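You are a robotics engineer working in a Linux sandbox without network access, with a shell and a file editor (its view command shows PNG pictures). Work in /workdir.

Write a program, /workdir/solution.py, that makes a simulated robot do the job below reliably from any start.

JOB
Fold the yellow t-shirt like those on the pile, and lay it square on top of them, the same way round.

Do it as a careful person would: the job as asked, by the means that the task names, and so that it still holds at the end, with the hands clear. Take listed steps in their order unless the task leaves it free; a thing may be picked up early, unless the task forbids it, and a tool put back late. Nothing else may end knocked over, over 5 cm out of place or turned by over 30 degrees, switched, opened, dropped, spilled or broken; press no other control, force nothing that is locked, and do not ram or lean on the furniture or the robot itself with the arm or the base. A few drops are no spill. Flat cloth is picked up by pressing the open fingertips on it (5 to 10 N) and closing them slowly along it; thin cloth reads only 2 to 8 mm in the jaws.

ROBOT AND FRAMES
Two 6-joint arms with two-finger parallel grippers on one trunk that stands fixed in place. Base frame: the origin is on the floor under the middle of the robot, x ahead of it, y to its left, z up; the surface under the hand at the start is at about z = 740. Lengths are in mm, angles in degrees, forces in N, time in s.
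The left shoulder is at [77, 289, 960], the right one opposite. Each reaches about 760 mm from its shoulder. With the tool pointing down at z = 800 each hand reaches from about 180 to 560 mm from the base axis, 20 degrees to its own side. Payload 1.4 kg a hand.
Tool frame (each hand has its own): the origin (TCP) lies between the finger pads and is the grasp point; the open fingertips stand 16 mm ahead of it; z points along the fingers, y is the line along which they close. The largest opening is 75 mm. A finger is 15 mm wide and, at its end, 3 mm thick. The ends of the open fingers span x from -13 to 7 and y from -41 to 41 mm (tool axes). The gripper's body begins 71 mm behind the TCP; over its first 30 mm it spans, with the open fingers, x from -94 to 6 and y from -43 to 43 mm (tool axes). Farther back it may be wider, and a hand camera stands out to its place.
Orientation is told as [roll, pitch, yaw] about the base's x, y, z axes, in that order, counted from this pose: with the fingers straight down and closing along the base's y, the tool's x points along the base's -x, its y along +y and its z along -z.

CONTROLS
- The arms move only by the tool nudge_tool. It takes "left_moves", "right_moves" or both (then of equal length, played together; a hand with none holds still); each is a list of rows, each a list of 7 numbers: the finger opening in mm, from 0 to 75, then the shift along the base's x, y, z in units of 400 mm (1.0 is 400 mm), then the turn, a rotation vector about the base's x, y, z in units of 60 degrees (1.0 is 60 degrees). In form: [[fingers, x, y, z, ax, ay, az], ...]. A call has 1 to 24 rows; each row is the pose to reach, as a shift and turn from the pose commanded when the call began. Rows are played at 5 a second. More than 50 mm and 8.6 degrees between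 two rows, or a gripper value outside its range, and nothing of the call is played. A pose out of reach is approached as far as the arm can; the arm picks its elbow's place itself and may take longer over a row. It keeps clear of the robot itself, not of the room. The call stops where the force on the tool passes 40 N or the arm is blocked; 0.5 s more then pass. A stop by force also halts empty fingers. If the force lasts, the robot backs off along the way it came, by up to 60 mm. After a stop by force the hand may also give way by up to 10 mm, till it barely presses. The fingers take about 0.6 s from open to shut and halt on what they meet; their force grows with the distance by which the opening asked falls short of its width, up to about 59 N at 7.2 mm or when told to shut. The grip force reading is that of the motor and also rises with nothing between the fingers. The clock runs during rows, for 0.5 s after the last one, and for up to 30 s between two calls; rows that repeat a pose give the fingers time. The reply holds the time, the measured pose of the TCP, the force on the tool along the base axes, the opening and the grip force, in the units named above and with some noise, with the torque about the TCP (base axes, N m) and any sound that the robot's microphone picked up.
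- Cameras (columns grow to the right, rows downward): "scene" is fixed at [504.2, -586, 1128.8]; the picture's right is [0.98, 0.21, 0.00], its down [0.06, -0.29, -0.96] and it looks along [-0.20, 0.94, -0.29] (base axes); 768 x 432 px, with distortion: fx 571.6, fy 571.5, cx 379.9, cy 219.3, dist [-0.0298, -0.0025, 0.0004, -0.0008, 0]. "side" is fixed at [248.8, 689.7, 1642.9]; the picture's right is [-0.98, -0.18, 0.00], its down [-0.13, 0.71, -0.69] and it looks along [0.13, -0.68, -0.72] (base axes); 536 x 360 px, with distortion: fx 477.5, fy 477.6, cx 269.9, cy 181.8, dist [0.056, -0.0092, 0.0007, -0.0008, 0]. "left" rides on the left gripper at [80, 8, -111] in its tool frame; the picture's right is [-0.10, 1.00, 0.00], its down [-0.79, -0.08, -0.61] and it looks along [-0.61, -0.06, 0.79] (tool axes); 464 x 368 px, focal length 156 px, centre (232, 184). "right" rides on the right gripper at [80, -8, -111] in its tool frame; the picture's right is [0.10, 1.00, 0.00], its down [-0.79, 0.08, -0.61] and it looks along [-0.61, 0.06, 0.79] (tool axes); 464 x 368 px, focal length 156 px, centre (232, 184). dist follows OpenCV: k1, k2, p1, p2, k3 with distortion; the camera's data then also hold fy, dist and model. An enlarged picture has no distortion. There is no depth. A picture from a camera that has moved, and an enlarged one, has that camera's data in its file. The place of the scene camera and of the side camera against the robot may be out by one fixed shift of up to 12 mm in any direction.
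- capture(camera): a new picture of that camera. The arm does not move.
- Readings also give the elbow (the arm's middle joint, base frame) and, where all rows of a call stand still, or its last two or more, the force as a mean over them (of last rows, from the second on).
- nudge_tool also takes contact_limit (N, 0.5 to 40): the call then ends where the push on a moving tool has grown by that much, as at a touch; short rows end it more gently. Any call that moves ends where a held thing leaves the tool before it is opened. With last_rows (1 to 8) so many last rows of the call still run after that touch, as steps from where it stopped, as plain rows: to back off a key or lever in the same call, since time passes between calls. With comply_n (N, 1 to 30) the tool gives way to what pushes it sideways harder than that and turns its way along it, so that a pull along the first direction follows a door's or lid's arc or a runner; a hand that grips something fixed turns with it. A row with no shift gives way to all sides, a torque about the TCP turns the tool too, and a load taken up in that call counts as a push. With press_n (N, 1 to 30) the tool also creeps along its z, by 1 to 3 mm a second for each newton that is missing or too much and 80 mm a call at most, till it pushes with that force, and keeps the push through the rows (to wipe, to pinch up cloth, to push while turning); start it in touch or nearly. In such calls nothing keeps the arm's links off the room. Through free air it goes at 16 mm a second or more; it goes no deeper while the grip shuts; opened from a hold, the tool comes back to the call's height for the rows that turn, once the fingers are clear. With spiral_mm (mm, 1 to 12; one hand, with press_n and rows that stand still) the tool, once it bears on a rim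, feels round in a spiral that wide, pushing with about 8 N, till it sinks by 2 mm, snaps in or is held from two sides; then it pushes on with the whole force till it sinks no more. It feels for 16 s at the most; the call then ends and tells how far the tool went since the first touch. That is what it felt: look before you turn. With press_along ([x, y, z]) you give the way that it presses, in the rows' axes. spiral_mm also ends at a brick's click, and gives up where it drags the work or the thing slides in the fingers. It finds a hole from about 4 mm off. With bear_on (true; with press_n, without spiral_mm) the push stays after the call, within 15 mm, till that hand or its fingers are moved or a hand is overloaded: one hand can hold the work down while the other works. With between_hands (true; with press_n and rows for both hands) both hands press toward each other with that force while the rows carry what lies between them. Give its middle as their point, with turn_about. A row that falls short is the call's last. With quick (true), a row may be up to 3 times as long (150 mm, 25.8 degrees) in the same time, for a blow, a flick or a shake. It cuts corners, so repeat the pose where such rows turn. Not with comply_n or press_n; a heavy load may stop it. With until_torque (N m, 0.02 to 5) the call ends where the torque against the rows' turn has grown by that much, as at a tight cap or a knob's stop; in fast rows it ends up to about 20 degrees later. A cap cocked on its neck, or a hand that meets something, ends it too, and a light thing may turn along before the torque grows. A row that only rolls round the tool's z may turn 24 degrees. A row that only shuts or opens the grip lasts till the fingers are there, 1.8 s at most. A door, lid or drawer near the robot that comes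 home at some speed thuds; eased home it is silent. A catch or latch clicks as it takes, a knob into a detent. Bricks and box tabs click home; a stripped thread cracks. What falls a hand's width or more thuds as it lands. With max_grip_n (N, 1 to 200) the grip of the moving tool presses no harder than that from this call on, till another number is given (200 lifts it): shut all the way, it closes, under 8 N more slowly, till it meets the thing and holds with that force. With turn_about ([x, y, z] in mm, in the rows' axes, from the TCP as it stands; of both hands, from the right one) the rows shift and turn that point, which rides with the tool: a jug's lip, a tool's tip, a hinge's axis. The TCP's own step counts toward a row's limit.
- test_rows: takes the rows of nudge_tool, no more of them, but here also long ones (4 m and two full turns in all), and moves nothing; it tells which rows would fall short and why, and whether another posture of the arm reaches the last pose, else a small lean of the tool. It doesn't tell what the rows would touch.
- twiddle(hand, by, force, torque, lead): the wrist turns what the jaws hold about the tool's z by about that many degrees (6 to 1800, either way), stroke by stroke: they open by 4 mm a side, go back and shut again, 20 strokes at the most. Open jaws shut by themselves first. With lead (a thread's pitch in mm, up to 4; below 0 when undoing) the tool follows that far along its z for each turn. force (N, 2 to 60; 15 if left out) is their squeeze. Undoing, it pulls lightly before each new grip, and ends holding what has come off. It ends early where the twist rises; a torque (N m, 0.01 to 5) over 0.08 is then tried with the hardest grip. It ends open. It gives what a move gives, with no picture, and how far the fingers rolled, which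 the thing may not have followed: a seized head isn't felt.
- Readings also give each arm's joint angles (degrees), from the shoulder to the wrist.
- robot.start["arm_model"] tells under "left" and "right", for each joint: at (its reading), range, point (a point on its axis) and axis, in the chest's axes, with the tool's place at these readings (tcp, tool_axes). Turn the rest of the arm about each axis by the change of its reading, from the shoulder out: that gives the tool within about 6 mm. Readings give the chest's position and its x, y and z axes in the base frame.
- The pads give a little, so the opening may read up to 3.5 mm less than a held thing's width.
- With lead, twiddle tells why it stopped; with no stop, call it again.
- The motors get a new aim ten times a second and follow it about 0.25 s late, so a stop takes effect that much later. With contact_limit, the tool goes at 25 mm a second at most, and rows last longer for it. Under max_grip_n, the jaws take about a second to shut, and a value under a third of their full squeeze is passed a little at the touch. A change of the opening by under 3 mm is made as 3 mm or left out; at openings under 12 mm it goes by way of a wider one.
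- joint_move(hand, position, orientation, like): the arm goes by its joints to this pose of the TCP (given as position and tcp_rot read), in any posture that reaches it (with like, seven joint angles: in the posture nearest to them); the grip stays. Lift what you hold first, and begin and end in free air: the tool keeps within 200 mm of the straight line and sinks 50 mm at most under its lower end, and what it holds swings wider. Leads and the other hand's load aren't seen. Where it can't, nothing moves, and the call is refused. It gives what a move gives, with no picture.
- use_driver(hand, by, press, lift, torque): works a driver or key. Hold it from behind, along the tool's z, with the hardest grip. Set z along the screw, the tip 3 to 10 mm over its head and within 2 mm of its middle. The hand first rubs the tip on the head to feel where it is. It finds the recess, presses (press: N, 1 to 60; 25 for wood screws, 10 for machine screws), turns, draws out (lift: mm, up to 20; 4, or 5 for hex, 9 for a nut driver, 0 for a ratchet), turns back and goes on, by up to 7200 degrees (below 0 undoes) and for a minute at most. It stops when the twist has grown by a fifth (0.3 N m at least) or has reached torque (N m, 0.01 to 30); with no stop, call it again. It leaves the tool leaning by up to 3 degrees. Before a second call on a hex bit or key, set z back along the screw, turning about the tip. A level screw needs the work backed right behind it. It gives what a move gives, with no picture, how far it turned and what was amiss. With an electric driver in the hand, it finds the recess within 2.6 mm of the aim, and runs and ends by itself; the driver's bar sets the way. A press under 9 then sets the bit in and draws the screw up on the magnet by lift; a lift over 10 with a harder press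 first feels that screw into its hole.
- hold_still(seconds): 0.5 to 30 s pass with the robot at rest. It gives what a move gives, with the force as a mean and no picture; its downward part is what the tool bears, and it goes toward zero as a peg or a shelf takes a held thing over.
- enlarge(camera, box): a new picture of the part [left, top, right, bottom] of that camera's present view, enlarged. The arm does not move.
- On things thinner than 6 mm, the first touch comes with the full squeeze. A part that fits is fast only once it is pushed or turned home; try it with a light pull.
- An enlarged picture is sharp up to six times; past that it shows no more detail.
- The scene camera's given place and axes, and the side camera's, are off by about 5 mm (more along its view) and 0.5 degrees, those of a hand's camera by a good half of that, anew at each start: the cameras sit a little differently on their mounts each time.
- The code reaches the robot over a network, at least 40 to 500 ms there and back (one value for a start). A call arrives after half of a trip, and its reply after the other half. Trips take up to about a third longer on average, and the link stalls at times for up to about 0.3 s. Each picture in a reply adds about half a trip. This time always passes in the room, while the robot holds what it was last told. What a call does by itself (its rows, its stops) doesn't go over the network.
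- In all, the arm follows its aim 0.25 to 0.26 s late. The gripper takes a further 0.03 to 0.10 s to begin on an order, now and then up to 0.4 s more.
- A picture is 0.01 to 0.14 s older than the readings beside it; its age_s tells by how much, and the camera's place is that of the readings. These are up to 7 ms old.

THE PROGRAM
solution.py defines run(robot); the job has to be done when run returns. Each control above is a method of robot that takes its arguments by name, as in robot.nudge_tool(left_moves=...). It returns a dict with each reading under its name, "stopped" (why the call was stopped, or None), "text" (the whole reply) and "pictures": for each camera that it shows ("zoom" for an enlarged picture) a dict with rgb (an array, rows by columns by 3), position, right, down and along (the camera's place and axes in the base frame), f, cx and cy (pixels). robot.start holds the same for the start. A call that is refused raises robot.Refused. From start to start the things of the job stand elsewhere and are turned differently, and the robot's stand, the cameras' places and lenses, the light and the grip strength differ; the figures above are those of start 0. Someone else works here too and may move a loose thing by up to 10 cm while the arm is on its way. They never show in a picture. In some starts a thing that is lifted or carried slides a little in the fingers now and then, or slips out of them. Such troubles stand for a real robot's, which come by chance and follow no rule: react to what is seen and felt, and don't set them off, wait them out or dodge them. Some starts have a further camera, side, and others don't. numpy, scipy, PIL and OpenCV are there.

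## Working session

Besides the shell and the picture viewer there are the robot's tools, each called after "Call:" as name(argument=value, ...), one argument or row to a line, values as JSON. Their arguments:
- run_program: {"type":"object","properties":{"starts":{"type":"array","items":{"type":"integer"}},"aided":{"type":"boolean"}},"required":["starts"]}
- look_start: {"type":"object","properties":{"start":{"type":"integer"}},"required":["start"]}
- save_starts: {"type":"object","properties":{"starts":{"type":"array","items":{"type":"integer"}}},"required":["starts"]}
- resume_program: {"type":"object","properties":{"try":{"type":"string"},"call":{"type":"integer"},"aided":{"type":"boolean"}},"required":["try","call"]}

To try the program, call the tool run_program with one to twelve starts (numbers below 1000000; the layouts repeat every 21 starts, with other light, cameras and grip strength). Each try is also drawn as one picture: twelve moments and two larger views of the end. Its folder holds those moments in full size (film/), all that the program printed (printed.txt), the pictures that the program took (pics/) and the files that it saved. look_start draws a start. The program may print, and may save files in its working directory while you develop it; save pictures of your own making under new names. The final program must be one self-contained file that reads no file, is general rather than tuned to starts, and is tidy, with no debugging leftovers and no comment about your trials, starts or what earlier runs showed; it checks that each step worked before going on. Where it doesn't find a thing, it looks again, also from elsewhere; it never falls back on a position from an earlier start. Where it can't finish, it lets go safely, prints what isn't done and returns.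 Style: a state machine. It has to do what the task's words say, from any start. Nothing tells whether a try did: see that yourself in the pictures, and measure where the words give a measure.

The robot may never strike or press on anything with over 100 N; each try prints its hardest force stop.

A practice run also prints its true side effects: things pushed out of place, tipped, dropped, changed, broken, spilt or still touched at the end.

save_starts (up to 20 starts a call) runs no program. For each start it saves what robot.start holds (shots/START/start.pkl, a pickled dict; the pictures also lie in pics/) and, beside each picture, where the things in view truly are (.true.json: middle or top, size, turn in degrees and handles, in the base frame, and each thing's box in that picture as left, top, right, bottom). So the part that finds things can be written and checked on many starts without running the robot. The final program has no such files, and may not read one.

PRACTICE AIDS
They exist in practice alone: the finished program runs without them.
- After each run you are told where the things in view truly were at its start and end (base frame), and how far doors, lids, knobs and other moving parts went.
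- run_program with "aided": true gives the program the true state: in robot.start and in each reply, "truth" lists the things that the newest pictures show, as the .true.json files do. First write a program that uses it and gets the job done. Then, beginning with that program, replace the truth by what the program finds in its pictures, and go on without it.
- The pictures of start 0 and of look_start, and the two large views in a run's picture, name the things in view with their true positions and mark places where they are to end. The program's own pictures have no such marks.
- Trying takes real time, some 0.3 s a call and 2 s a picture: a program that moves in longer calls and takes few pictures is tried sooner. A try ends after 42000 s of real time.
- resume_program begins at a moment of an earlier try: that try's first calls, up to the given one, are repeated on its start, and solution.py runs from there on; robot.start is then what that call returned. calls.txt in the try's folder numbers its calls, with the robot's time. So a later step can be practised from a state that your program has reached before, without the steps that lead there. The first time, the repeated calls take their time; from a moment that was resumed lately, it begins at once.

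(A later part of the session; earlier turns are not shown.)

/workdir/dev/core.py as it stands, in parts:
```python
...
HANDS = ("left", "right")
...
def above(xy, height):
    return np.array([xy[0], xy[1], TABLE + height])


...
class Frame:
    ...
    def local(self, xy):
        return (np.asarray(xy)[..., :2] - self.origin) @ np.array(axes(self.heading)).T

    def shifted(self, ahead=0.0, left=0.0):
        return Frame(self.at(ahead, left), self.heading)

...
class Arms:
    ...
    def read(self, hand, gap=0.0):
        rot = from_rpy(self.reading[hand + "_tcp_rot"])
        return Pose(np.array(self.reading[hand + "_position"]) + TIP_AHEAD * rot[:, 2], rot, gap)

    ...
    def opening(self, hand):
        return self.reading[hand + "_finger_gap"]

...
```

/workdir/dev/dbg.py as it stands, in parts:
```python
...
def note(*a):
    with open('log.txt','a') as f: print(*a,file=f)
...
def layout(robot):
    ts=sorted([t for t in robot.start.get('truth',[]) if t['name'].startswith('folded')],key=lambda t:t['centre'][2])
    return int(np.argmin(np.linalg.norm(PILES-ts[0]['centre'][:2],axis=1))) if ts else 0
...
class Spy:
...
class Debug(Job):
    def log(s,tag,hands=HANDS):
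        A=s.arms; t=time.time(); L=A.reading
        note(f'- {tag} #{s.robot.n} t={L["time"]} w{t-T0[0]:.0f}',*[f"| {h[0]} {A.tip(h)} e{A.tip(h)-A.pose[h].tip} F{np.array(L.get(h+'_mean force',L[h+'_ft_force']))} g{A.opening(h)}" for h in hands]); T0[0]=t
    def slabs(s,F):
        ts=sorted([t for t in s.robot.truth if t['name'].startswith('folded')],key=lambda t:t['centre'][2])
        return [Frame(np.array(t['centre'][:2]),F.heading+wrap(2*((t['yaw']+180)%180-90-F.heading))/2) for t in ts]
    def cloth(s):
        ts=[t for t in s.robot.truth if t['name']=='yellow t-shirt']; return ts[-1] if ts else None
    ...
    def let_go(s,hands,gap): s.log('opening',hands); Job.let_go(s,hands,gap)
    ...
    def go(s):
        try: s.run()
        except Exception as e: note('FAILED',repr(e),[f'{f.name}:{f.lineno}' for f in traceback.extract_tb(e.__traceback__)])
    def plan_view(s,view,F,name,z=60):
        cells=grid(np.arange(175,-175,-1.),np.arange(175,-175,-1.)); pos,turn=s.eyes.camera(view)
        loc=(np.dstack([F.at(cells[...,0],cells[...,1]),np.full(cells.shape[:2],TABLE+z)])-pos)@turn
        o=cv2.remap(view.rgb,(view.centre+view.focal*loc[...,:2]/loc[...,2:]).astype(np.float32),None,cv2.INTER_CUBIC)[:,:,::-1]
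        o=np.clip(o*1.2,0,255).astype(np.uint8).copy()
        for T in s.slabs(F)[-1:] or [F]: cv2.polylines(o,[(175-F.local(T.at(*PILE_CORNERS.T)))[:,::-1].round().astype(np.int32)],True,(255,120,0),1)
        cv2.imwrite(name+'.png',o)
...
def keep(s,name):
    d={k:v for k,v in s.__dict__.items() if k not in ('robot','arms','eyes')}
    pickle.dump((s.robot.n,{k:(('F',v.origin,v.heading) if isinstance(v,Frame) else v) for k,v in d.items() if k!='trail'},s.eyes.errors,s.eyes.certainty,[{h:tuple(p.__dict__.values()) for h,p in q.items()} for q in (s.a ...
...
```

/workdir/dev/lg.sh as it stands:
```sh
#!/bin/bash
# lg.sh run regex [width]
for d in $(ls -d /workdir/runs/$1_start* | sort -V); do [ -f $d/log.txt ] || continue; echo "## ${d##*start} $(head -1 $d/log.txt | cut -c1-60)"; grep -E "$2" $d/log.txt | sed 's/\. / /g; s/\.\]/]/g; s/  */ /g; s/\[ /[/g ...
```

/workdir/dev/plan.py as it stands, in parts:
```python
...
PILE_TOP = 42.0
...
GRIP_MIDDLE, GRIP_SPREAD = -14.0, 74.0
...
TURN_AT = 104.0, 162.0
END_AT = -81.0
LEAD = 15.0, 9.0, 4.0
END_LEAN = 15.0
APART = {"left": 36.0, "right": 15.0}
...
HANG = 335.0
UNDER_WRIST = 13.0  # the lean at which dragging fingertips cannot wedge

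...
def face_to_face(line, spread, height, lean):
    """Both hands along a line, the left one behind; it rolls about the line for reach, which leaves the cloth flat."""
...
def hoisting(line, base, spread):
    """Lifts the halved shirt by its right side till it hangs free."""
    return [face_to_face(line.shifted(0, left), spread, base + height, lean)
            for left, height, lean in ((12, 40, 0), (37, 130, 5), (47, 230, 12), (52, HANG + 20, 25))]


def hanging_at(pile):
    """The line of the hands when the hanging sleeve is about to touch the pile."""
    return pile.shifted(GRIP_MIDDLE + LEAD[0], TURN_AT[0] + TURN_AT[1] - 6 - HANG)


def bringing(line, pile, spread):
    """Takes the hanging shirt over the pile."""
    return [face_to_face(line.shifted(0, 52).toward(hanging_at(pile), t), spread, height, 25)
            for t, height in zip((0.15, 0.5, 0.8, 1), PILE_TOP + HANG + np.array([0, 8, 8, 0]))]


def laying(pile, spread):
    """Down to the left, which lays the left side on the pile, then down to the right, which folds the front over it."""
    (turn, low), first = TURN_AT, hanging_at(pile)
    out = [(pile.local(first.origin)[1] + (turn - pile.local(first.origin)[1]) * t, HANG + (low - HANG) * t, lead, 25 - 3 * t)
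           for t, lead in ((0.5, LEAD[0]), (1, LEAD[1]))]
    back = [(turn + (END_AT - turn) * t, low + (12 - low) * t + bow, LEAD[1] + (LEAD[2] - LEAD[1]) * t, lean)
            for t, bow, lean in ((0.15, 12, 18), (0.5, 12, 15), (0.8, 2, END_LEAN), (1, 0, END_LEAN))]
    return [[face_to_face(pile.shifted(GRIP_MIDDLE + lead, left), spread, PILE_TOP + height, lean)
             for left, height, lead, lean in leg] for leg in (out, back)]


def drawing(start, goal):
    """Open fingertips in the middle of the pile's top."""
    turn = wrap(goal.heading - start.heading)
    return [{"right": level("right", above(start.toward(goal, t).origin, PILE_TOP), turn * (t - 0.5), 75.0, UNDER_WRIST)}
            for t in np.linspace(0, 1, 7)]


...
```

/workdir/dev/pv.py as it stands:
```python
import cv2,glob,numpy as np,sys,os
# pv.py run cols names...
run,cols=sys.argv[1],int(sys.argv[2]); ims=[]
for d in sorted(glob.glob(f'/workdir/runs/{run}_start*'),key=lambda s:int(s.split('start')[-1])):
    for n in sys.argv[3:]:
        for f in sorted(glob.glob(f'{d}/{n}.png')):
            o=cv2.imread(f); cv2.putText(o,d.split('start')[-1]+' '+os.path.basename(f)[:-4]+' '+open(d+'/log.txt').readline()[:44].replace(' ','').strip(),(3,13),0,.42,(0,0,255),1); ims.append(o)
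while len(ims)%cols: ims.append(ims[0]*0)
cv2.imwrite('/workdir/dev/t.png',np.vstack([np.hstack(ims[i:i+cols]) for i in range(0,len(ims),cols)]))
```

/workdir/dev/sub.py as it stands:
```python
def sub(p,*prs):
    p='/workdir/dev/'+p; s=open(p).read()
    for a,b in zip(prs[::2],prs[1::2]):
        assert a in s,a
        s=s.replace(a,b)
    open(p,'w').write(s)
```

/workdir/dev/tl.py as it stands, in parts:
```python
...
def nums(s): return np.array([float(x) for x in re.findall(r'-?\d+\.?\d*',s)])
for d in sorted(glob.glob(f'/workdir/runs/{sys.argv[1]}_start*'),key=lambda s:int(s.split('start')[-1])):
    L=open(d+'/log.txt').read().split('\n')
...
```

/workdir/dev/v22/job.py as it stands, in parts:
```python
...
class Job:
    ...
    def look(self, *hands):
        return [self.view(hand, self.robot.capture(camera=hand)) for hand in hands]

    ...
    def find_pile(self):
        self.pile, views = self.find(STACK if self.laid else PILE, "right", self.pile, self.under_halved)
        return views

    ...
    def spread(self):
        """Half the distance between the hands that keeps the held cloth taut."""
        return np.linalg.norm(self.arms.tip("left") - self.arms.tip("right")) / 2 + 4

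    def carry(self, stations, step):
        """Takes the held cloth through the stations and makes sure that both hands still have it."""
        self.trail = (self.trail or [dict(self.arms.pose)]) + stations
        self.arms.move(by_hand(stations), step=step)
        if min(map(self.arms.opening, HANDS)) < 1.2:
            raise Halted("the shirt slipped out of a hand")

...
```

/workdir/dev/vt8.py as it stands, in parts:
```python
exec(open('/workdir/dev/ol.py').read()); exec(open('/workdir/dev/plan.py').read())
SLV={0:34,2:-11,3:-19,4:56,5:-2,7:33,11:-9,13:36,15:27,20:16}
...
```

Call:
run_program(
  starts=[5,11,4,20,15,0,2,3,6,9],
  aided=true,
)

```text
start 5: the program ran to its end; ended at 137 s after 55 calls; force stops 0; side effects: tee pile was pushed out of place; picture: runs/024_start5/film.png
truly, at the start (base frame, mm): yellow t-shirt middle [492.0, 46.0, 742.0], its own corners (two of the hem, then the upper outer ends) [[278.0, 235.0, 742.0], [245.0, -96.0, 742.0], [581.0, -216.0, 743.0], [631.0, 286.0, 743.0]], the middle of its top edge [694.0, 26.0, 742.0], 100% lying open; folded yellow t-shirt middle [551.0, -382.0, 771.0], turned -108.0 degrees; folded yellow t-shirt middle [550.0, -377.0, 750.0], turned -110.0 degrees
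truly, at the end (base frame, mm): yellow t-shirt middle [424.0, -202.0, 798.0], its own corners (two of the hem, then the upper outer ends) [[452.0, -293.0, 783.0], [426.0, -303.0, 783.0], [477.0, -208.0, 809.0], [399.0, -223.0, 782.0]], the middle of its top edge [463.0, -296.0, 792.0], 26% lying open; folded yellow t-shirt middle [422.0, -208.0, 771.0], turned -154.0 degrees; folded yellow t-shirt middle [421.0, -205.0, 750.0], turned -156.0 degrees

start 11: the program ran to its end; ended at 140 s after 55 calls; force stops 0; side effects: tee pile was pushed out of place; picture: runs/024_start11/film.png
truly, at the start (base frame, mm): yellow t-shirt middle [507.0, 160.0, 742.0], its own corners (two of the hem, then the upper outer ends) [[230.0, 227.0, 742.0], [355.0, -81.0, 742.0], [708.0, -31.0, 742.0], [518.0, 437.0, 742.0]], the middle of its top edge [695.0, 236.0, 742.0], 100% lying open; folded yellow t-shirt middle [539.0, -257.0, 771.0], turned -78.0 degrees; folded yellow t-shirt middle [538.0, -248.0, 750.0], turned -81.0 degrees
truly, at the end (base frame, mm): yellow t-shirt middle [408.0, -185.0, 793.0], its own corners (two of the hem, then the upper outer ends) [[432.0, -262.0, 783.0], [403.0, -312.0, 783.0], [463.0, -198.0, 791.0], [376.0, -214.0, 783.0]], the middle of its top edge [455.0, -282.0, 786.0], 28% lying open; folded yellow t-shirt middle [410.0, -201.0, 771.0], turned -152.0 degrees; folded yellow t-shirt middle [409.0, -198.0, 750.0], turned -153.0 degrees

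start 4: the program ran to its end; ended at 139 s after 63 calls; force stops 0; side effects: tee pile was pushed out of place; picture: runs/024_start4/film.png
truly, at the start (base frame, mm): yellow t-shirt middle [501.0, 123.0, 742.0], its own corners (two of the hem, then the upper outer ends) [[299.0, 324.0, 742.0], [246.0, -5.0, 742.0], [575.0, -144.0, 743.0], [654.0, 354.0, 743.0]], the middle of its top edge [701.0, 91.0, 742.0], 100% lying open; folded yellow t-shirt middle [365.0, -300.0, 771.0], turned -57.0 degrees; folded yellow t-shirt middle [360.0, -301.0, 750.0], turned -59.0 degrees
truly, at the end (base frame, mm): yellow t-shirt middle [406.0, -183.0, 797.0], its own corners (two of the hem, then the upper outer ends) [[437.0, -273.0, 783.0], [401.0, -301.0, 783.0], [450.0, -184.0, 804.0], [408.0, -225.0, 782.0]], the middle of its top edge [448.0, -273.0, 796.0], 27% lying open; folded yellow t-shirt middle [409.0, -198.0, 771.0], turned -152.0 degrees; folded yellow t-shirt middle [408.0, -195.0, 750.0], turned -154.0 degrees

start 20: the program ran to its end; ended at 146 s after 55 calls; force stops 0; side effects: tee pile was pushed out of place; picture: runs/024_start20/film.png
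truly, at the start (base frame, mm): yellow t-shirt middle [463.0, -2.0, 742.0], its own corners (two of the hem, then the upper outer ends) [[190.0, 80.0, 742.0], [298.0, -235.0, 742.0], [654.0, -203.0, 743.0], [488.0, 273.0, 743.0]], the middle of its top edge [655.0, 64.0, 742.0], 100% lying open; folded yellow t-shirt middle [444.0, -389.0, 771.0], turned -95.0 degrees; folded yellow t-shirt middle [442.0, -390.0, 750.0], turned -97.0 degrees
truly, at the end (base frame, mm): yellow t-shirt middle [420.0, -188.0, 796.0], its own corners (two of the hem, then the upper outer ends) [[452.0, -283.0, 783.0], [446.0, -304.0, 784.0], [474.0, -191.0, 802.0], [415.0, -224.0, 785.0]], the middle of its top edge [459.0, -284.0, 794.0], 27% lying open; folded yellow t-shirt middle [427.0, -205.0, 771.0], turned -153.0 degrees; folded yellow t-shirt middle [425.0, -203.0, 750.0], turned -155.0 degrees

start 15: the program ran to its end; ended at 131 s after 56 calls; force stops 0; side effects: tee pile was pushed out of place; picture: runs/024_start15/film.png
truly, at the start (base frame, mm): yellow t-shirt middle [515.0, -30.0, 742.0], its own corners (two of the hem, then the upper outer ends) [[267.0, 111.0, 742.0], [303.0, -220.0, 742.0], [656.0, -268.0, 743.0], [602.0, 234.0, 743.0]], the middle of its top edge [717.0, -8.0, 742.0], 100% lying open; folded yellow t-shirt middle [484.0, -490.0, 771.0], turned -69.0 degrees; folded yellow t-shirt middle [482.0, -487.0, 750.0], turned -71.0 degrees
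truly, at the end (base frame, mm): yellow t-shirt middle [422.0, -198.0, 799.0], its own corners (two of the hem, then the upper outer ends) [[443.0, -286.0, 783.0], [395.0, -280.0, 787.0], [468.0, -196.0, 797.0], [421.0, -204.0, 787.0]], the middle of its top edge [460.0, -294.0, 788.0], 25% lying open; folded yellow t-shirt middle [424.0, -204.0, 771.0], turned -154.0 degrees; folded yellow t-shirt middle [423.0, -201.0, 750.0], turned -156.0 degrees

start 0: the program ran to its end; ended at 151 s after 63 calls; force stops 0; side effects: tee pile was pushed out of place; picture: runs/024_start0/film.png
truly, at the start (base frame, mm): yellow t-shirt middle [469.0, 71.0, 742.0], its own corners (two of the hem, then the upper outer ends) [[229.0, 225.0, 742.0], [247.0, -107.0, 742.0], [597.0, -175.0, 743.0], [571.0, 329.0, 743.0]], the middle of its top edge [672.0, 82.0, 742.0], 100% lying open; folded yellow t-shirt middle [460.0, -406.0, 771.0], turned -65.0 degrees; folded yellow t-shirt middle [457.0, -405.0, 750.0], turned -67.0 degrees
truly, at the end (base frame, mm): yellow t-shirt middle [414.0, -184.0, 796.0], its own corners (two of the hem, then the upper outer ends) [[437.0, -265.0, 783.0], [411.0, -296.0, 783.0], [457.0, -197.0, 804.0], [385.0, -198.0, 782.0]], the middle of its top edge [472.0, -274.0, 793.0], 27% lying open; folded yellow t-shirt middle [416.0, -199.0, 771.0], turned -152.0 degrees; folded yellow t-shirt middle [415.0, -196.0, 750.0], turned -153.0 degrees

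start 2: the program ran to its end; ended at 150 s after 63 calls; force stops 0; side effects: tee pile was pushed out of place; picture: runs/024_start2/film.png
truly, at the start (base frame, mm): yellow t-shirt middle [509.0, 69.0, 742.0], its own corners (two of the hem, then the upper outer ends) [[323.0, 285.0, 742.0], [245.0, -38.0, 742.0], [562.0, -203.0, 743.0], [679.0, 288.0, 743.0]], the middle of its top edge [706.0, 22.0, 742.0], 100% lying open; folded yellow t-shirt middle [335.0, -360.0, 771.0], turned -66.0 degrees; folded yellow t-shirt middle [332.0, -359.0, 750.0], turned -68.0 degrees
truly, at the end (base frame, mm): yellow t-shirt middle [408.0, -182.0, 795.0], its own corners (two of the hem, then the upper outer ends) [[419.0, -268.0, 783.0], [414.0, -310.0, 784.0], [457.0, -187.0, 791.0], [391.0, -216.0, 782.0]], the middle of its top edge [455.0, -275.0, 788.0], 26% lying open; folded yellow t-shirt middle [418.0, -199.0, 771.0], turned -155.0 degrees; folded yellow t-shirt middle [417.0, -196.0, 750.0], turned -157.0 degrees

start 3: the program ran to its end; ended at 131 s after 63 calls; force stops 0; side effects: tee pile was pushed out of place; picture: runs/024_start3/film.png
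truly, at the start (base frame, mm): yellow t-shirt middle [546.0, 49.0, 742.0], its own corners (two of the hem, then the upper outer ends) [[313.0, 213.0, 742.0], [317.0, -120.0, 742.0], [664.0, -202.0, 743.0], [658.0, 302.0, 743.0]], the middle of its top edge [749.0, 51.0, 742.0], 100% lying open; folded yellow t-shirt middle [378.0, -323.0, 771.0], turned -71.0 degrees; folded yellow t-shirt middle [376.0, -317.0, 750.0], turned -74.0 degrees
truly, at the end (base frame, mm): yellow t-shirt middle [415.0, -195.0, 797.0], its own corners (two of the hem, then the upper outer ends) [[442.0, -280.0, 783.0], [409.0, -322.0, 783.0], [454.0, -207.0, 793.0], [391.0, -243.0, 782.0]], the middle of its top edge [466.0, -287.0, 791.0], 27% lying open; folded yellow t-shirt middle [415.0, -200.0, 771.0], turned -153.0 degrees; folded yellow t-shirt middle [413.0, -197.0, 750.0], turned -155.0 degrees

start 6: the program ran to its end; ended at 132 s after 55 calls; force stops 0; side effects: tee pile was pushed out of place; picture: runs/024_start6/film.png
truly, at the start (base frame, mm): yellow t-shirt middle [480.0, 128.0, 742.0], its own corners (two of the hem, then the upper outer ends) [[249.0, 295.0, 742.0], [248.0, -38.0, 742.0], [594.0, -125.0, 743.0], [595.0, 380.0, 743.0]], the middle of its top edge [683.0, 127.0, 742.0], 100% lying open; folded yellow t-shirt middle [318.0, -354.0, 771.0], turned -73.0 degrees; folded yellow t-shirt middle [316.0, -347.0, 750.0], turned -75.0 degrees
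truly, at the end (base frame, mm): yellow t-shirt middle [417.0, -190.0, 795.0], its own corners (two of the hem, then the upper outer ends) [[457.0, -273.0, 783.0], [416.0, -321.0, 783.0], [465.0, -190.0, 791.0], [392.0, -228.0, 783.0]], the middle of its top edge [463.0, -287.0, 790.0], 28% lying open; folded yellow t-shirt middle [421.0, -202.0, 771.0], turned -151.0 degrees; folded yellow t-shirt middle [419.0, -198.0, 750.0], turned -153.0 degrees

start 9: the program ran to its end; ended at 160 s after 63 calls; force stops 0; side effects: tee pile was pushed out of place; picture: runs/024_start9/film.png
truly, at the start (base frame, mm): yellow t-shirt middle [472.0, 26.0, 742.0], its own corners (two of the hem, then the upper outer ends) [[209.0, 136.0, 742.0], [284.0, -188.0, 742.0], [641.0, -194.0, 743.0], [527.0, 298.0, 743.0]], the middle of its top edge [670.0, 72.0, 742.0], 100% lying open; folded yellow t-shirt middle [426.0, -308.0, 771.0], turned -86.0 degrees; folded yellow t-shirt middle [427.0, -303.0, 750.0], turned -89.0 degrees
truly, at the end (base frame, mm): yellow t-shirt middle [414.0, -189.0, 797.0], its own corners (two of the hem, then the upper outer ends) [[465.0, -268.0, 783.0], [418.0, -301.0, 783.0], [452.0, -192.0, 807.0], [405.0, -225.0, 784.0]], the middle of its top edge [452.0, -284.0, 796.0], 27% lying open; folded yellow t-shirt middle [423.0, -200.0, 771.0], turned -155.0 degrees; folded yellow t-shirt middle [422.0, -197.0, 750.0], turned -157.0 degrees
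```

```bash
cd /workdir; cat > dev/sm.py <<'E'
import re,glob,sys,numpy as np
np.set_printoptions(precision=0,suppress=True,linewidth=200)
def nums(s): return np.array([float(x) for x in re.findall(r'-?\d+\.?\d*',s)])
f=lambda a:' '.join('%4d'%x for x in np.round(a))
rows=[]
print('    gapL/R  |  hang: L, Rz, hem, slv                        | print        ag over | corners FR FL RL RR                    | neck    slvRz top')
for run in sys.argv[1:]:
  for d in sorted(glob.glob(f'/workdir/runs/{run}_start*'),key=lambda s:int(s.split('start')[-1])):
    L=open(d+'/log.txt').read().split('\n')
    for l in L:
        if l.startswith(('TROUBLE','FAILED','STOP')): print('   ',l[:170])
    try:
        n=nums([l for l in L if l.startswith('ST a')][-1]).reshape(-1,3)
        pin=[l for l in L if l.startswith('- pinched')]; g=[nums(p)[-1] for p in pin[-1].split('|')[1:]] if pin else [0,0]
        o=nums([l for l in L if l.startswith('ON')][-1])
    except IndexError: continue
    r=np.r_[n[0],n[1][2],n[2],n[3][:2],o[6:9],o[9]*100,o[10],o[19:27],o[27:29],o[-1]]; rows.append(r)
    print(d.split('start')[-1].rjust(3),'%.1f %.1f'%tuple(g),'|',f(r[:9]),'|',f(r[9:14]),'|',f(r[14:22]),'|',f(r[22:]))
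for n,r in (('mean',np.mean(rows,0)),('sd',np.std(rows,0))): print(n.ljust(11),'|',f(r[:9]),'|',f(r[9:14]),'|',f(r[14:22]),'|',f(r[22:]))
E
python3 dev/sm.py 024; python3 dev/pv.py 024 5 fold
```

```text
    gapL/R  |  hang: L, Rz, hem, slv                        | print        ag over | corners FR FL RL RR                    | neck    slvRz top
  0 5.9 7.8 |  -71  -79  323  334   92  -98   73    9  -49 |   -1   15    4   76    8 |   99  -87   88   95 -114   93  -97  -86 |   93   14  823
  2 8.4 7.2 |  -73  -75  327  335   79  -75   71   18  -40 |  -10   13    0   85   16 |  100  -85   82   88 -123   79  -96  -90 |   85    1  819
  3 4.7 4.9 |  -74  -77  325  333   94  -91   76   34  -50 |   11   17    1   78   10 |   98  -92   99   95 -109   64  -99  -81 |  101    6  829
  4 6.0 6.1 |  -68  -70  323  334  103  -76   80   33  -30 |   -9   15   -3   71   20 |   94  -87   96   84 -103   63 -114  -82 |   85   -1  840
  5 4.6 7.8 |  -76  -71  325  333  100  -79   84   25  -38 |    5   17    2   81    8 |   99  -83  102   87 -102   71 -100  -77 |   97   -2  828
  6 7.8 7.1 |  -71  -79  324  334   99 -100   87   29  -56 |   -1    3   -4   82   12 |   89 -104  104   81 -108   84 -105  -89 |   95   -4  830
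  9 7.7 6.3 |  -73  -80  324  336   99  -76   84   29  -37 |    3    4    0   84    6 |   92  -93   82   89  -99   83 -111  -92 |   88   -9  829
 11 5.5 6.4 |  -68  -74  324  332   79  -83   74   15  -35 |    0   13   -1   94   14 |   93  -86   90   92 -104  104 -110  -80 |   93    2  814
 15 4.0 8.2 |  -71  -79  328  333   91 -120   84   13  -49 |    8    6   -1   72    4 |   77  -94  116   70 -101   63  -98  -76 |   97   -7  837
 20 6.9 7.6 |  -73  -79  328  333  106  -82   95   19  -22 |  -14    0   -2   79   16 |   96  -89  103   69  -99   93 -112  -87 |   85   -7  831
mean        |  -72  -76  325  334   94  -88   81   22  -41 |   -1   10    0   80   11 |   94  -90   96   85 -106   80 -104  -84 |   92   -1  828
sd          |    2    3    2    1    9   14    7    8   10 |    8    6    2    6    5 |    7    6   10    9    7   14    7    5 |    6    7    7
```

View /workdir/dev/t.png

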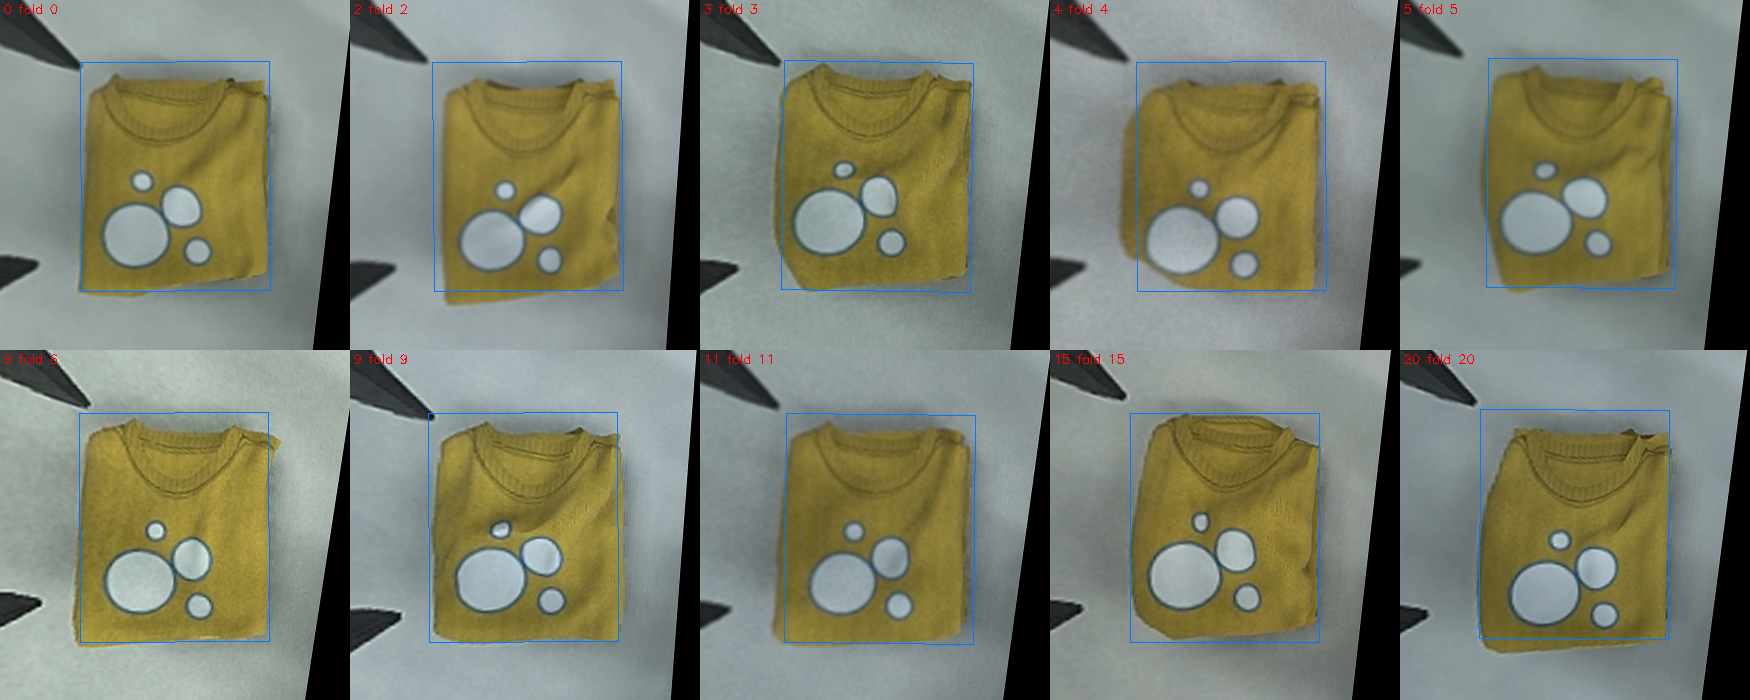

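```bash
cd /workdir; ls runs/024_start3/film; python3 - <<'E'
import cv2,glob,numpy as np
ims=[]
for s in (11,2,3,4,6,15):
  for n in ('held_left','held_right'):
    im=cv2.imread(f'/workdir/runs/024_start{s}/{n}.png'); im=im[40:220,(170 if n=='held_left' else 60):][:,:230]; im=cv2.resize(im,None,fx=1.8,fy=1.8,interpolation=cv2.INTER_CUBIC); im=np.clip(im*1.3,0,255).astype(np.uint8); cv2.putText(im,str(s),(3,14),0,.5,(0,0,255),1); ims.append(im)
cv2.imwrite('dev/t.png',np.vstack([np.hstack(ims[i:i+4]) for i in (0,4,8)]))
E
```

```text
00_0s.png
01_21s.png
02_28s.png
03_41s.png
04_54s.png
05_66s.png
06_75s.png
07_85s.png
08_100s.png
09_114s.png
10_121s.png
11_131s.png
```

View /workdir/dev/t.png

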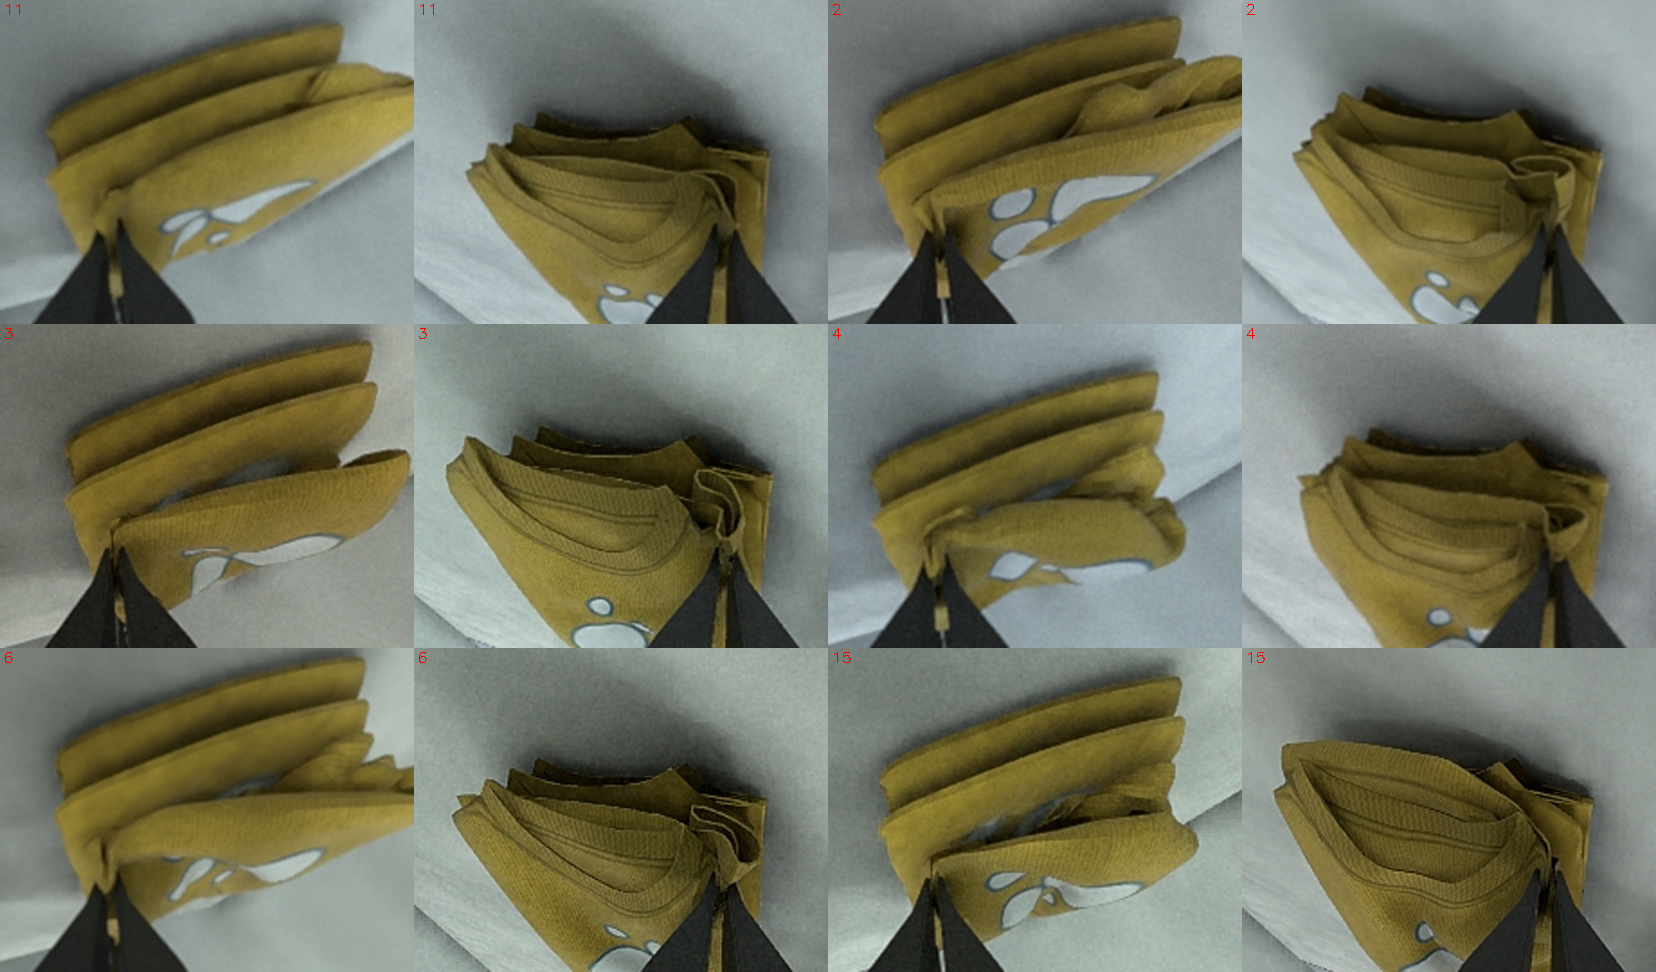

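```bash
cd /workdir; cat > dev/ed.py <<'E'
exec(open('/workdir/dev/sub.py').read())
s=open('/workdir/dev/plan.py').read()
a=s.index('def laying'); b=s.index('def drawing')
sub('plan.py',s[a:b],'''def laying(pile, spread):
    """Down to the left, which spreads the left side on the pile, then down to the right, which folds the front over it."""
    (turn, low), first = TURN_AT, pile.local(hanging_at(pile).origin)[1]
    out = [(first + (turn + OVERSHOOT - first) * t, HANG + (low - HANG) * t, lead, 25 - 3 * t)
           for t, lead in ((0.5, LEAD[0]), (1, LEAD[1]))]
    back = [(turn + (END_AT - turn) * t, low + (12 - low) * t + bow, LEAD[1] + (LEAD[2] - LEAD[1]) * t, lean)
            for t, bow, lean in ((0.15, 12, 18), (0.5, 12, 15), (0.8, 2, END_LEAN), (1, 0, END_LEAN))]
    return [[face_to_face(pile.shifted(GRIP_MIDDLE + lead, left), spread, PILE_TOP + height, lean)
             for left, height, lead, lean in leg] for leg in (out, back)]


''','UNDER_WRIST = 13.0','OVERSHOOT = 40.0\nUNDER_WRIST = 13.0')
E
python3 dev/ed.py; sed -i '/^w=\[\]/,$d' dev/r2.py; sed -i 's/OVERSHOOT = 40.0/OVERSHOOT = 65.0/' dev/plan.py; python3 dev/r2.py | tail -6 | head -3; sed -i 's/OVERSHOOT = 65.0/OVERSHOOT = 40.0/' dev/plan.py
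cat > dev/e15.py <<'E'
class Try(Debug):
    def fold_onto_pile(s):
        keep(s,'pinched'); spread=s.spread()
        s.carry(hoisting(s.grip_line,0,spread),28); s.carry(bringing(s.grip_line,s.pile,spread),25)
        for i,V in enumerate(VAR):
            globals().update(BASE); globals().update(V); sp=spread+MORE
            if i: s.carry([face_to_face(s.pile.shifted(GRIP_MIDDLE,l),sp,PILE_TOP+z,ln) for l,z,ln in ((-40,90,15),(0,200,20),(-10,300,25),(-30,345,25))]+[face_to_face(hanging_at(s.pile),sp,PILE_TOP+HANG,25)],25)
            out,back=laying(s.pile,sp); s.carry(out,22); s.carry(back,16)
            cv2.imwrite(f'l{i}.png',s.look('left')[0].rgb[40:220,170:420,::-1])
            t=s.cloth(); T=s.slabs(s.pile)[-1]; c=s.robot.start['pictures']['side']; x=(above(T.origin,60)-c['position'])@np.array([c['right'],c['down'],c['along']]).T
            u,v,r=c['cx']+c['f']*x[0]/x[2],c['cy']+c['f']*x[1]/x[2],c['f']*165/x[2]; H,W=np.shape(c['rgb'])[:2]
            z=s.robot.enlarge(camera='side',box=[int(max(u-r,0)),int(max(v-r*.72,0)),int(min(u+r,W)),int(min(v+r*.72,H))])['pictures']['zoom']['rgb']
            cv2.imwrite(f's{i}.png',cv2.resize(np.asarray(z,np.uint8)[:,:,::-1],(250,180),interpolation=cv2.INTER_AREA))
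            note('V',i,'own',T.local(np.array(t['own_corners'])).ravel(),'cor',T.local(np.array(t['corners'])).ravel(),'neck',T.local(t['neck']),t['centre'][2],t['top_z'],s.arms.opening('left'),s.arms.opening('right'))
        s.laid=True; s.let_go(HANDS,24)
        return s.inspect
    def inspect(s):
        pile=s.pile; v=s.find_pile(); s.plan_view(v[0],pile,'fold')
BASE=dict(OVERSHOOT=0,MORE=0,APART=dict(APART))
VAR=[{},dict(OVERSHOOT=35),dict(OVERSHOOT=65),dict(OVERSHOOT=35,APART={'left':36,'right':26}),dict(OVERSHOOT=35,MORE=-4),dict(OVERSHOOT=35,MORE=6),{}]
def run(robot):
    note(layout(robot)); J=Try(Spy(robot)); J.go(); J.log('end')
E
cat > dev/vv.py <<'E'
import cv2,glob,numpy as np,sys
rows=[]
for d in sorted(glob.glob(f'/workdir/runs/{sys.argv[1]}_start*'),key=lambda s:int(s.split('start')[-1])):
    for n in sys.argv[2]:
        ims=[cv2.imread(f) for f in sorted(glob.glob(f'{d}/{n}[0-9].png'))]
        if ims: o=np.clip(np.hstack(ims)*1.25,0,255).astype(np.uint8); cv2.putText(o,d.split('start')[-1],(3,14),0,.5,(0,0,255),1); rows.append(o)
w=max(r.shape[1] for r in rows); cv2.imwrite('/workdir/dev/t.png',np.vstack([np.pad(r,((0,0),(0,w-r.shape[1]),(0,0))) for r in rows]))
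E
dev/mk.sh dev/core.py dev/see.py dev/plan.py dev/job.py dev/dbg.py dev/e15.py
```

```text
lay [(36, 27, 0), (-15, 24, -4)] [5, 6] 61 255
lay [(36, 22, 0), (-14, 26, 0)] [16, 9] 60 245
lay [(36, 18, 0), (-15, 18, -1)] [27, 6] 62 213
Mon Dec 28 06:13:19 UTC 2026
```

Call:
run_program(
  starts=[2,3,4,15],
  aided=true,
)

```text
start 2: the program ran to its end; ended at 243 s after 90 calls; force stops 0; side effects: tee pile was pushed out of place; picture: runs/025_start2/film.png
truly, at the start (base frame, mm): yellow t-shirt middle [509.0, 69.0, 742.0], its own corners (two of the hem, then the upper outer ends) [[323.0, 285.0, 742.0], [245.0, -38.0, 742.0], [562.0, -203.0, 743.0], [679.0, 288.0, 743.0]], the middle of its top edge [706.0, 22.0, 742.0], 100% lying open; folded yellow t-shirt middle [335.0, -360.0, 771.0], turned -66.0 degrees; folded yellow t-shirt middle [332.0, -359.0, 750.0], turned -68.0 degrees
truly, at the end (base frame, mm): yellow t-shirt middle [416.0, -186.0, 793.0], its own corners (two of the hem, then the upper outer ends) [[423.0, -267.0, 783.0], [416.0, -316.0, 787.0], [470.0, -202.0, 794.0], [370.0, -211.0, 783.0]], the middle of its top edge [460.0, -282.0, 787.0], 27% lying open; folded yellow t-shirt middle [415.0, -199.0, 771.0], turned -153.0 degrees; folded yellow t-shirt middle [414.0, -196.0, 750.0], turned -155.0 degrees

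start 3: the program ran to its end; ended at 216 s after 90 calls; force stops 0; side effects: tee pile was pushed out of place; picture: runs/025_start3/film.png
truly, at the start (base frame, mm): yellow t-shirt middle [546.0, 49.0, 742.0], its own corners (two of the hem, then the upper outer ends) [[313.0, 213.0, 742.0], [317.0, -120.0, 742.0], [664.0, -202.0, 743.0], [658.0, 302.0, 743.0]], the middle of its top edge [749.0, 51.0, 742.0], 100% lying open; folded yellow t-shirt middle [378.0, -323.0, 771.0], turned -71.0 degrees; folded yellow t-shirt middle [376.0, -317.0, 750.0], turned -74.0 degrees
truly, at the end (base frame, mm): yellow t-shirt middle [421.0, -192.0, 793.0], its own corners (two of the hem, then the upper outer ends) [[452.0, -272.0, 783.0], [394.0, -287.0, 785.0], [464.0, -210.0, 791.0], [386.0, -215.0, 783.0]], the middle of its top edge [456.0, -294.0, 788.0], 28% lying open; folded yellow t-shirt middle [417.0, -200.0, 771.0], turned -154.0 degrees; folded yellow t-shirt middle [416.0, -197.0, 750.0], turned -156.0 degrees

start 4: the program ran to its end; ended at 217 s after 90 calls; force stops 0; side effects: tee pile was pushed out of place; picture: runs/025_start4/film.png
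truly, at the start (base frame, mm): yellow t-shirt middle [501.0, 123.0, 742.0], its own corners (two of the hem, then the upper outer ends) [[299.0, 324.0, 742.0], [246.0, -5.0, 742.0], [575.0, -144.0, 743.0], [654.0, 354.0, 743.0]], the middle of its top edge [701.0, 91.0, 742.0], 100% lying open; folded yellow t-shirt middle [365.0, -300.0, 771.0], turned -57.0 degrees; folded yellow t-shirt middle [360.0, -301.0, 750.0], turned -59.0 degrees
truly, at the end (base frame, mm): yellow t-shirt middle [406.0, -179.0, 793.0], its own corners (two of the hem, then the upper outer ends) [[424.0, -269.0, 783.0], [393.0, -310.0, 783.0], [446.0, -176.0, 797.0], [378.0, -237.0, 787.0]], the middle of its top edge [458.0, -275.0, 791.0], 27% lying open; folded yellow t-shirt middle [411.0, -202.0, 771.0], turned -153.0 degrees; folded yellow t-shirt middle [409.0, -199.0, 750.0], turned -155.0 degrees

start 15: the program ran to its end; ended at 221 s after 83 calls; force stops 0; side effects: tee pile was pushed out of place; picture: runs/025_start15/film.png
truly, at the start (base frame, mm): yellow t-shirt middle [515.0, -30.0, 742.0], its own corners (two of the hem, then the upper outer ends) [[267.0, 111.0, 742.0], [303.0, -220.0, 742.0], [656.0, -268.0, 743.0], [602.0, 234.0, 743.0]], the middle of its top edge [717.0, -8.0, 742.0], 100% lying open; folded yellow t-shirt middle [484.0, -490.0, 771.0], turned -69.0 degrees; folded yellow t-shirt middle [482.0, -487.0, 750.0], turned -71.0 degrees
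truly, at the end (base frame, mm): yellow t-shirt middle [422.0, -187.0, 793.0], its own corners (two of the hem, then the upper outer ends) [[442.0, -267.0, 783.0], [417.0, -322.0, 786.0], [466.0, -187.0, 791.0], [379.0, -217.0, 783.0]], the middle of its top edge [464.0, -285.0, 787.0], 28% lying open; folded yellow t-shirt middle [423.0, -202.0, 771.0], turned -153.0 degrees; folded yellow t-shirt middle [422.0, -199.0, 750.0], turned -155.0 degrees
```

```bash
cd /workdir; dev/lg.sh 025 '^(V |TROUBLE|STOP|FAILED)' 160; python3 dev/vv.py 025 sl
```

```text
## 2 2
V 0 own [65 -29 104 -52 25 45 -7 -34] cor [100 -80 94 82 -114 80 -97 -67] neck [91 3] 798.0 831.0 4.2 4.6
V 1 own [64 -10 104 -52 26 49 3 -33] cor [101 -79 86 103 -116 97 -96 -65] neck [92 4] 794.0 827.0 4.2 4.6
V 2 own [69 11 103 -53 25 48 -2 -24] cor [99 -81 88 104 -115 109 -97 -65] neck [92 2] 793.0 825.0 3.8 4.6
V 3 own [68 0 101 -51 23 48 6 -29] cor [99 -83 90 101 -114 103 -97 -66] neck [94 -1] 793.0 824.0 3.8 4.6
V 4 own [66 -7 100 -51 24 49 -3 -35] cor [96 -79 87 100 -116 99 -93 -65] neck [89 -1] 794.0 824.0 3.4 4.6
V 5 own [66 -9 108 -50 26 46 -1 -39] cor [104 -80 85 98 -115 97 -101 -66] neck [94 2] 793.0 821.0 3.4 4.6
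V 6 own [64 -24 103 -53 29 47 -10 -46] cor [100 -81 92 86 -105 101 -95 -65] neck [93 -1] 794.0 820.0 3.4 4.6
## 3 3
V 0 own [85 -8 66 -60 26 35 18 -24] cor [90 -78 102 78 -100 71 -99 -72] neck [102 -10] 798.0 845.0 4.2 6.0
V 1 own [87 29 69 -60 30 37 14 -17] cor [92 -79 107 86 -100 107 -99 -71] neck [101 -8] 794.0 822.0 4.2 5.7
V 2 own [89 47 69 -60 32 38 13 -6] cor [92 -79 98 102 -91 119 -99 -70] neck [101 -8] 793.0 821.0 3.9 5.7
V 3 own [89 21 65 -62 31 37 25 -9] cor [93 -85 92 107 -101 106 -99 -69] neck [102 -11] 793.0 822.0 3.6 5.7
V 4 own [87 21 63 -60 32 38 6 -20] cor [89 -80 108 89 -103 107 -95 -70] neck [98 -10] 793.0 821.0 3.4 5.5
V 5 own [90 22 72 -58 29 35 10 -23] cor [97 -81 109 91 -102 104 -104 -71] neck [104 -7] 793.0 822.0 3.4 5.5
V 6 own [80 -0 68 -57 30 38 -0 -34] cor [92 -79 101 90 -101 104 -98 -69] neck [101 -8] 793.0 820.0 3.1 5.5
## 4 4
V 0 own [62 -39 88 -71 -5 36 2 -28] cor [86 -85 92 77 -123 74 -110 -68] neck [84 6] 795.0 831.0 4.5 4.5
V 1 own [62 -4 89 -69 -6 38 -12 -37] cor [95 -80 81 96 -127 95 -109 -71] neck [82 5] 793.0 817.0 4.2 4.5
V 2 own [51 11 89 -67 -6 39 -11 -18] cor [95 -79 75 105 -128 115 -111 -73] neck [82 7] 791.0 818.0 4.0 4.3
V 3 own [57 -1 86 -66 -5 39 13 -23] cor [96 -81 78 95 -127 98 -110 -75] neck [83 5] 792.0 818.0 3.8 4.3
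V 4 own [56 -7 85 -61 -5 47 -2 -36] cor [92 -75 83 91 -131 97 -107 -73] neck [79 8] 792.0 817.0 3.6 4.3
V 5 own [61 -6 92 -62 -13 41 12 -31] cor [97 -78 76 98 -126 94 -114 -72] neck [85 7] 792.0 817.0 3.4 4.3
V 6 own [66 -19 88 -65 -7 41 16 -46] cor [95 -79 69 101 -122 86 -110 -70] neck [85 5] 794.0 821.0 3.1 4.3
## 15 15
V 0 own [77 -27 108 -62 5 39 9 -36] cor [98 -87 99 74 -101 64 -103 -71] neck [93 -6] 798.0 831.0 5.0 4.8
V 1 own [74 4 108 -62 9 45 14 -30] cor [100 -87 93 96 -109 94 -104 -69] neck [94 -4] 794.0 824.0 4.8 4.8
V 2 own [78 22 106 -63 9 45 11 -24] cor [100 -85 91 104 -107 102 -103 -68] neck [95 -6] 793.0 820.0 4.6 4.8
V 3 own [70 6 103 -59 11 42 19 -30] cor [95 -93 89 103 -108 101 -102 -68] neck [96 -8] 793.0 820.0 4.4 4.6
V 4 own [72 6 101 -62 8 46 7 -41] cor [93 -88 95 94 -109 101 -99 -66] neck [92 -7] 793.0 819.0 4.2 4.6
V 5 own [76 8 108 -59 8 46 14 -39] cor [101 -88 93 96 -110 97 -107 -68] neck [97 -4] 793.0 819.0 3.8 4.6
V 6 own [67 -13 104 -60 6 45 -7 -46] cor [97 -87 94 86 -110 97 -102 -66] neck [93 -3] 794.0 820.0 3.6 4.6
```

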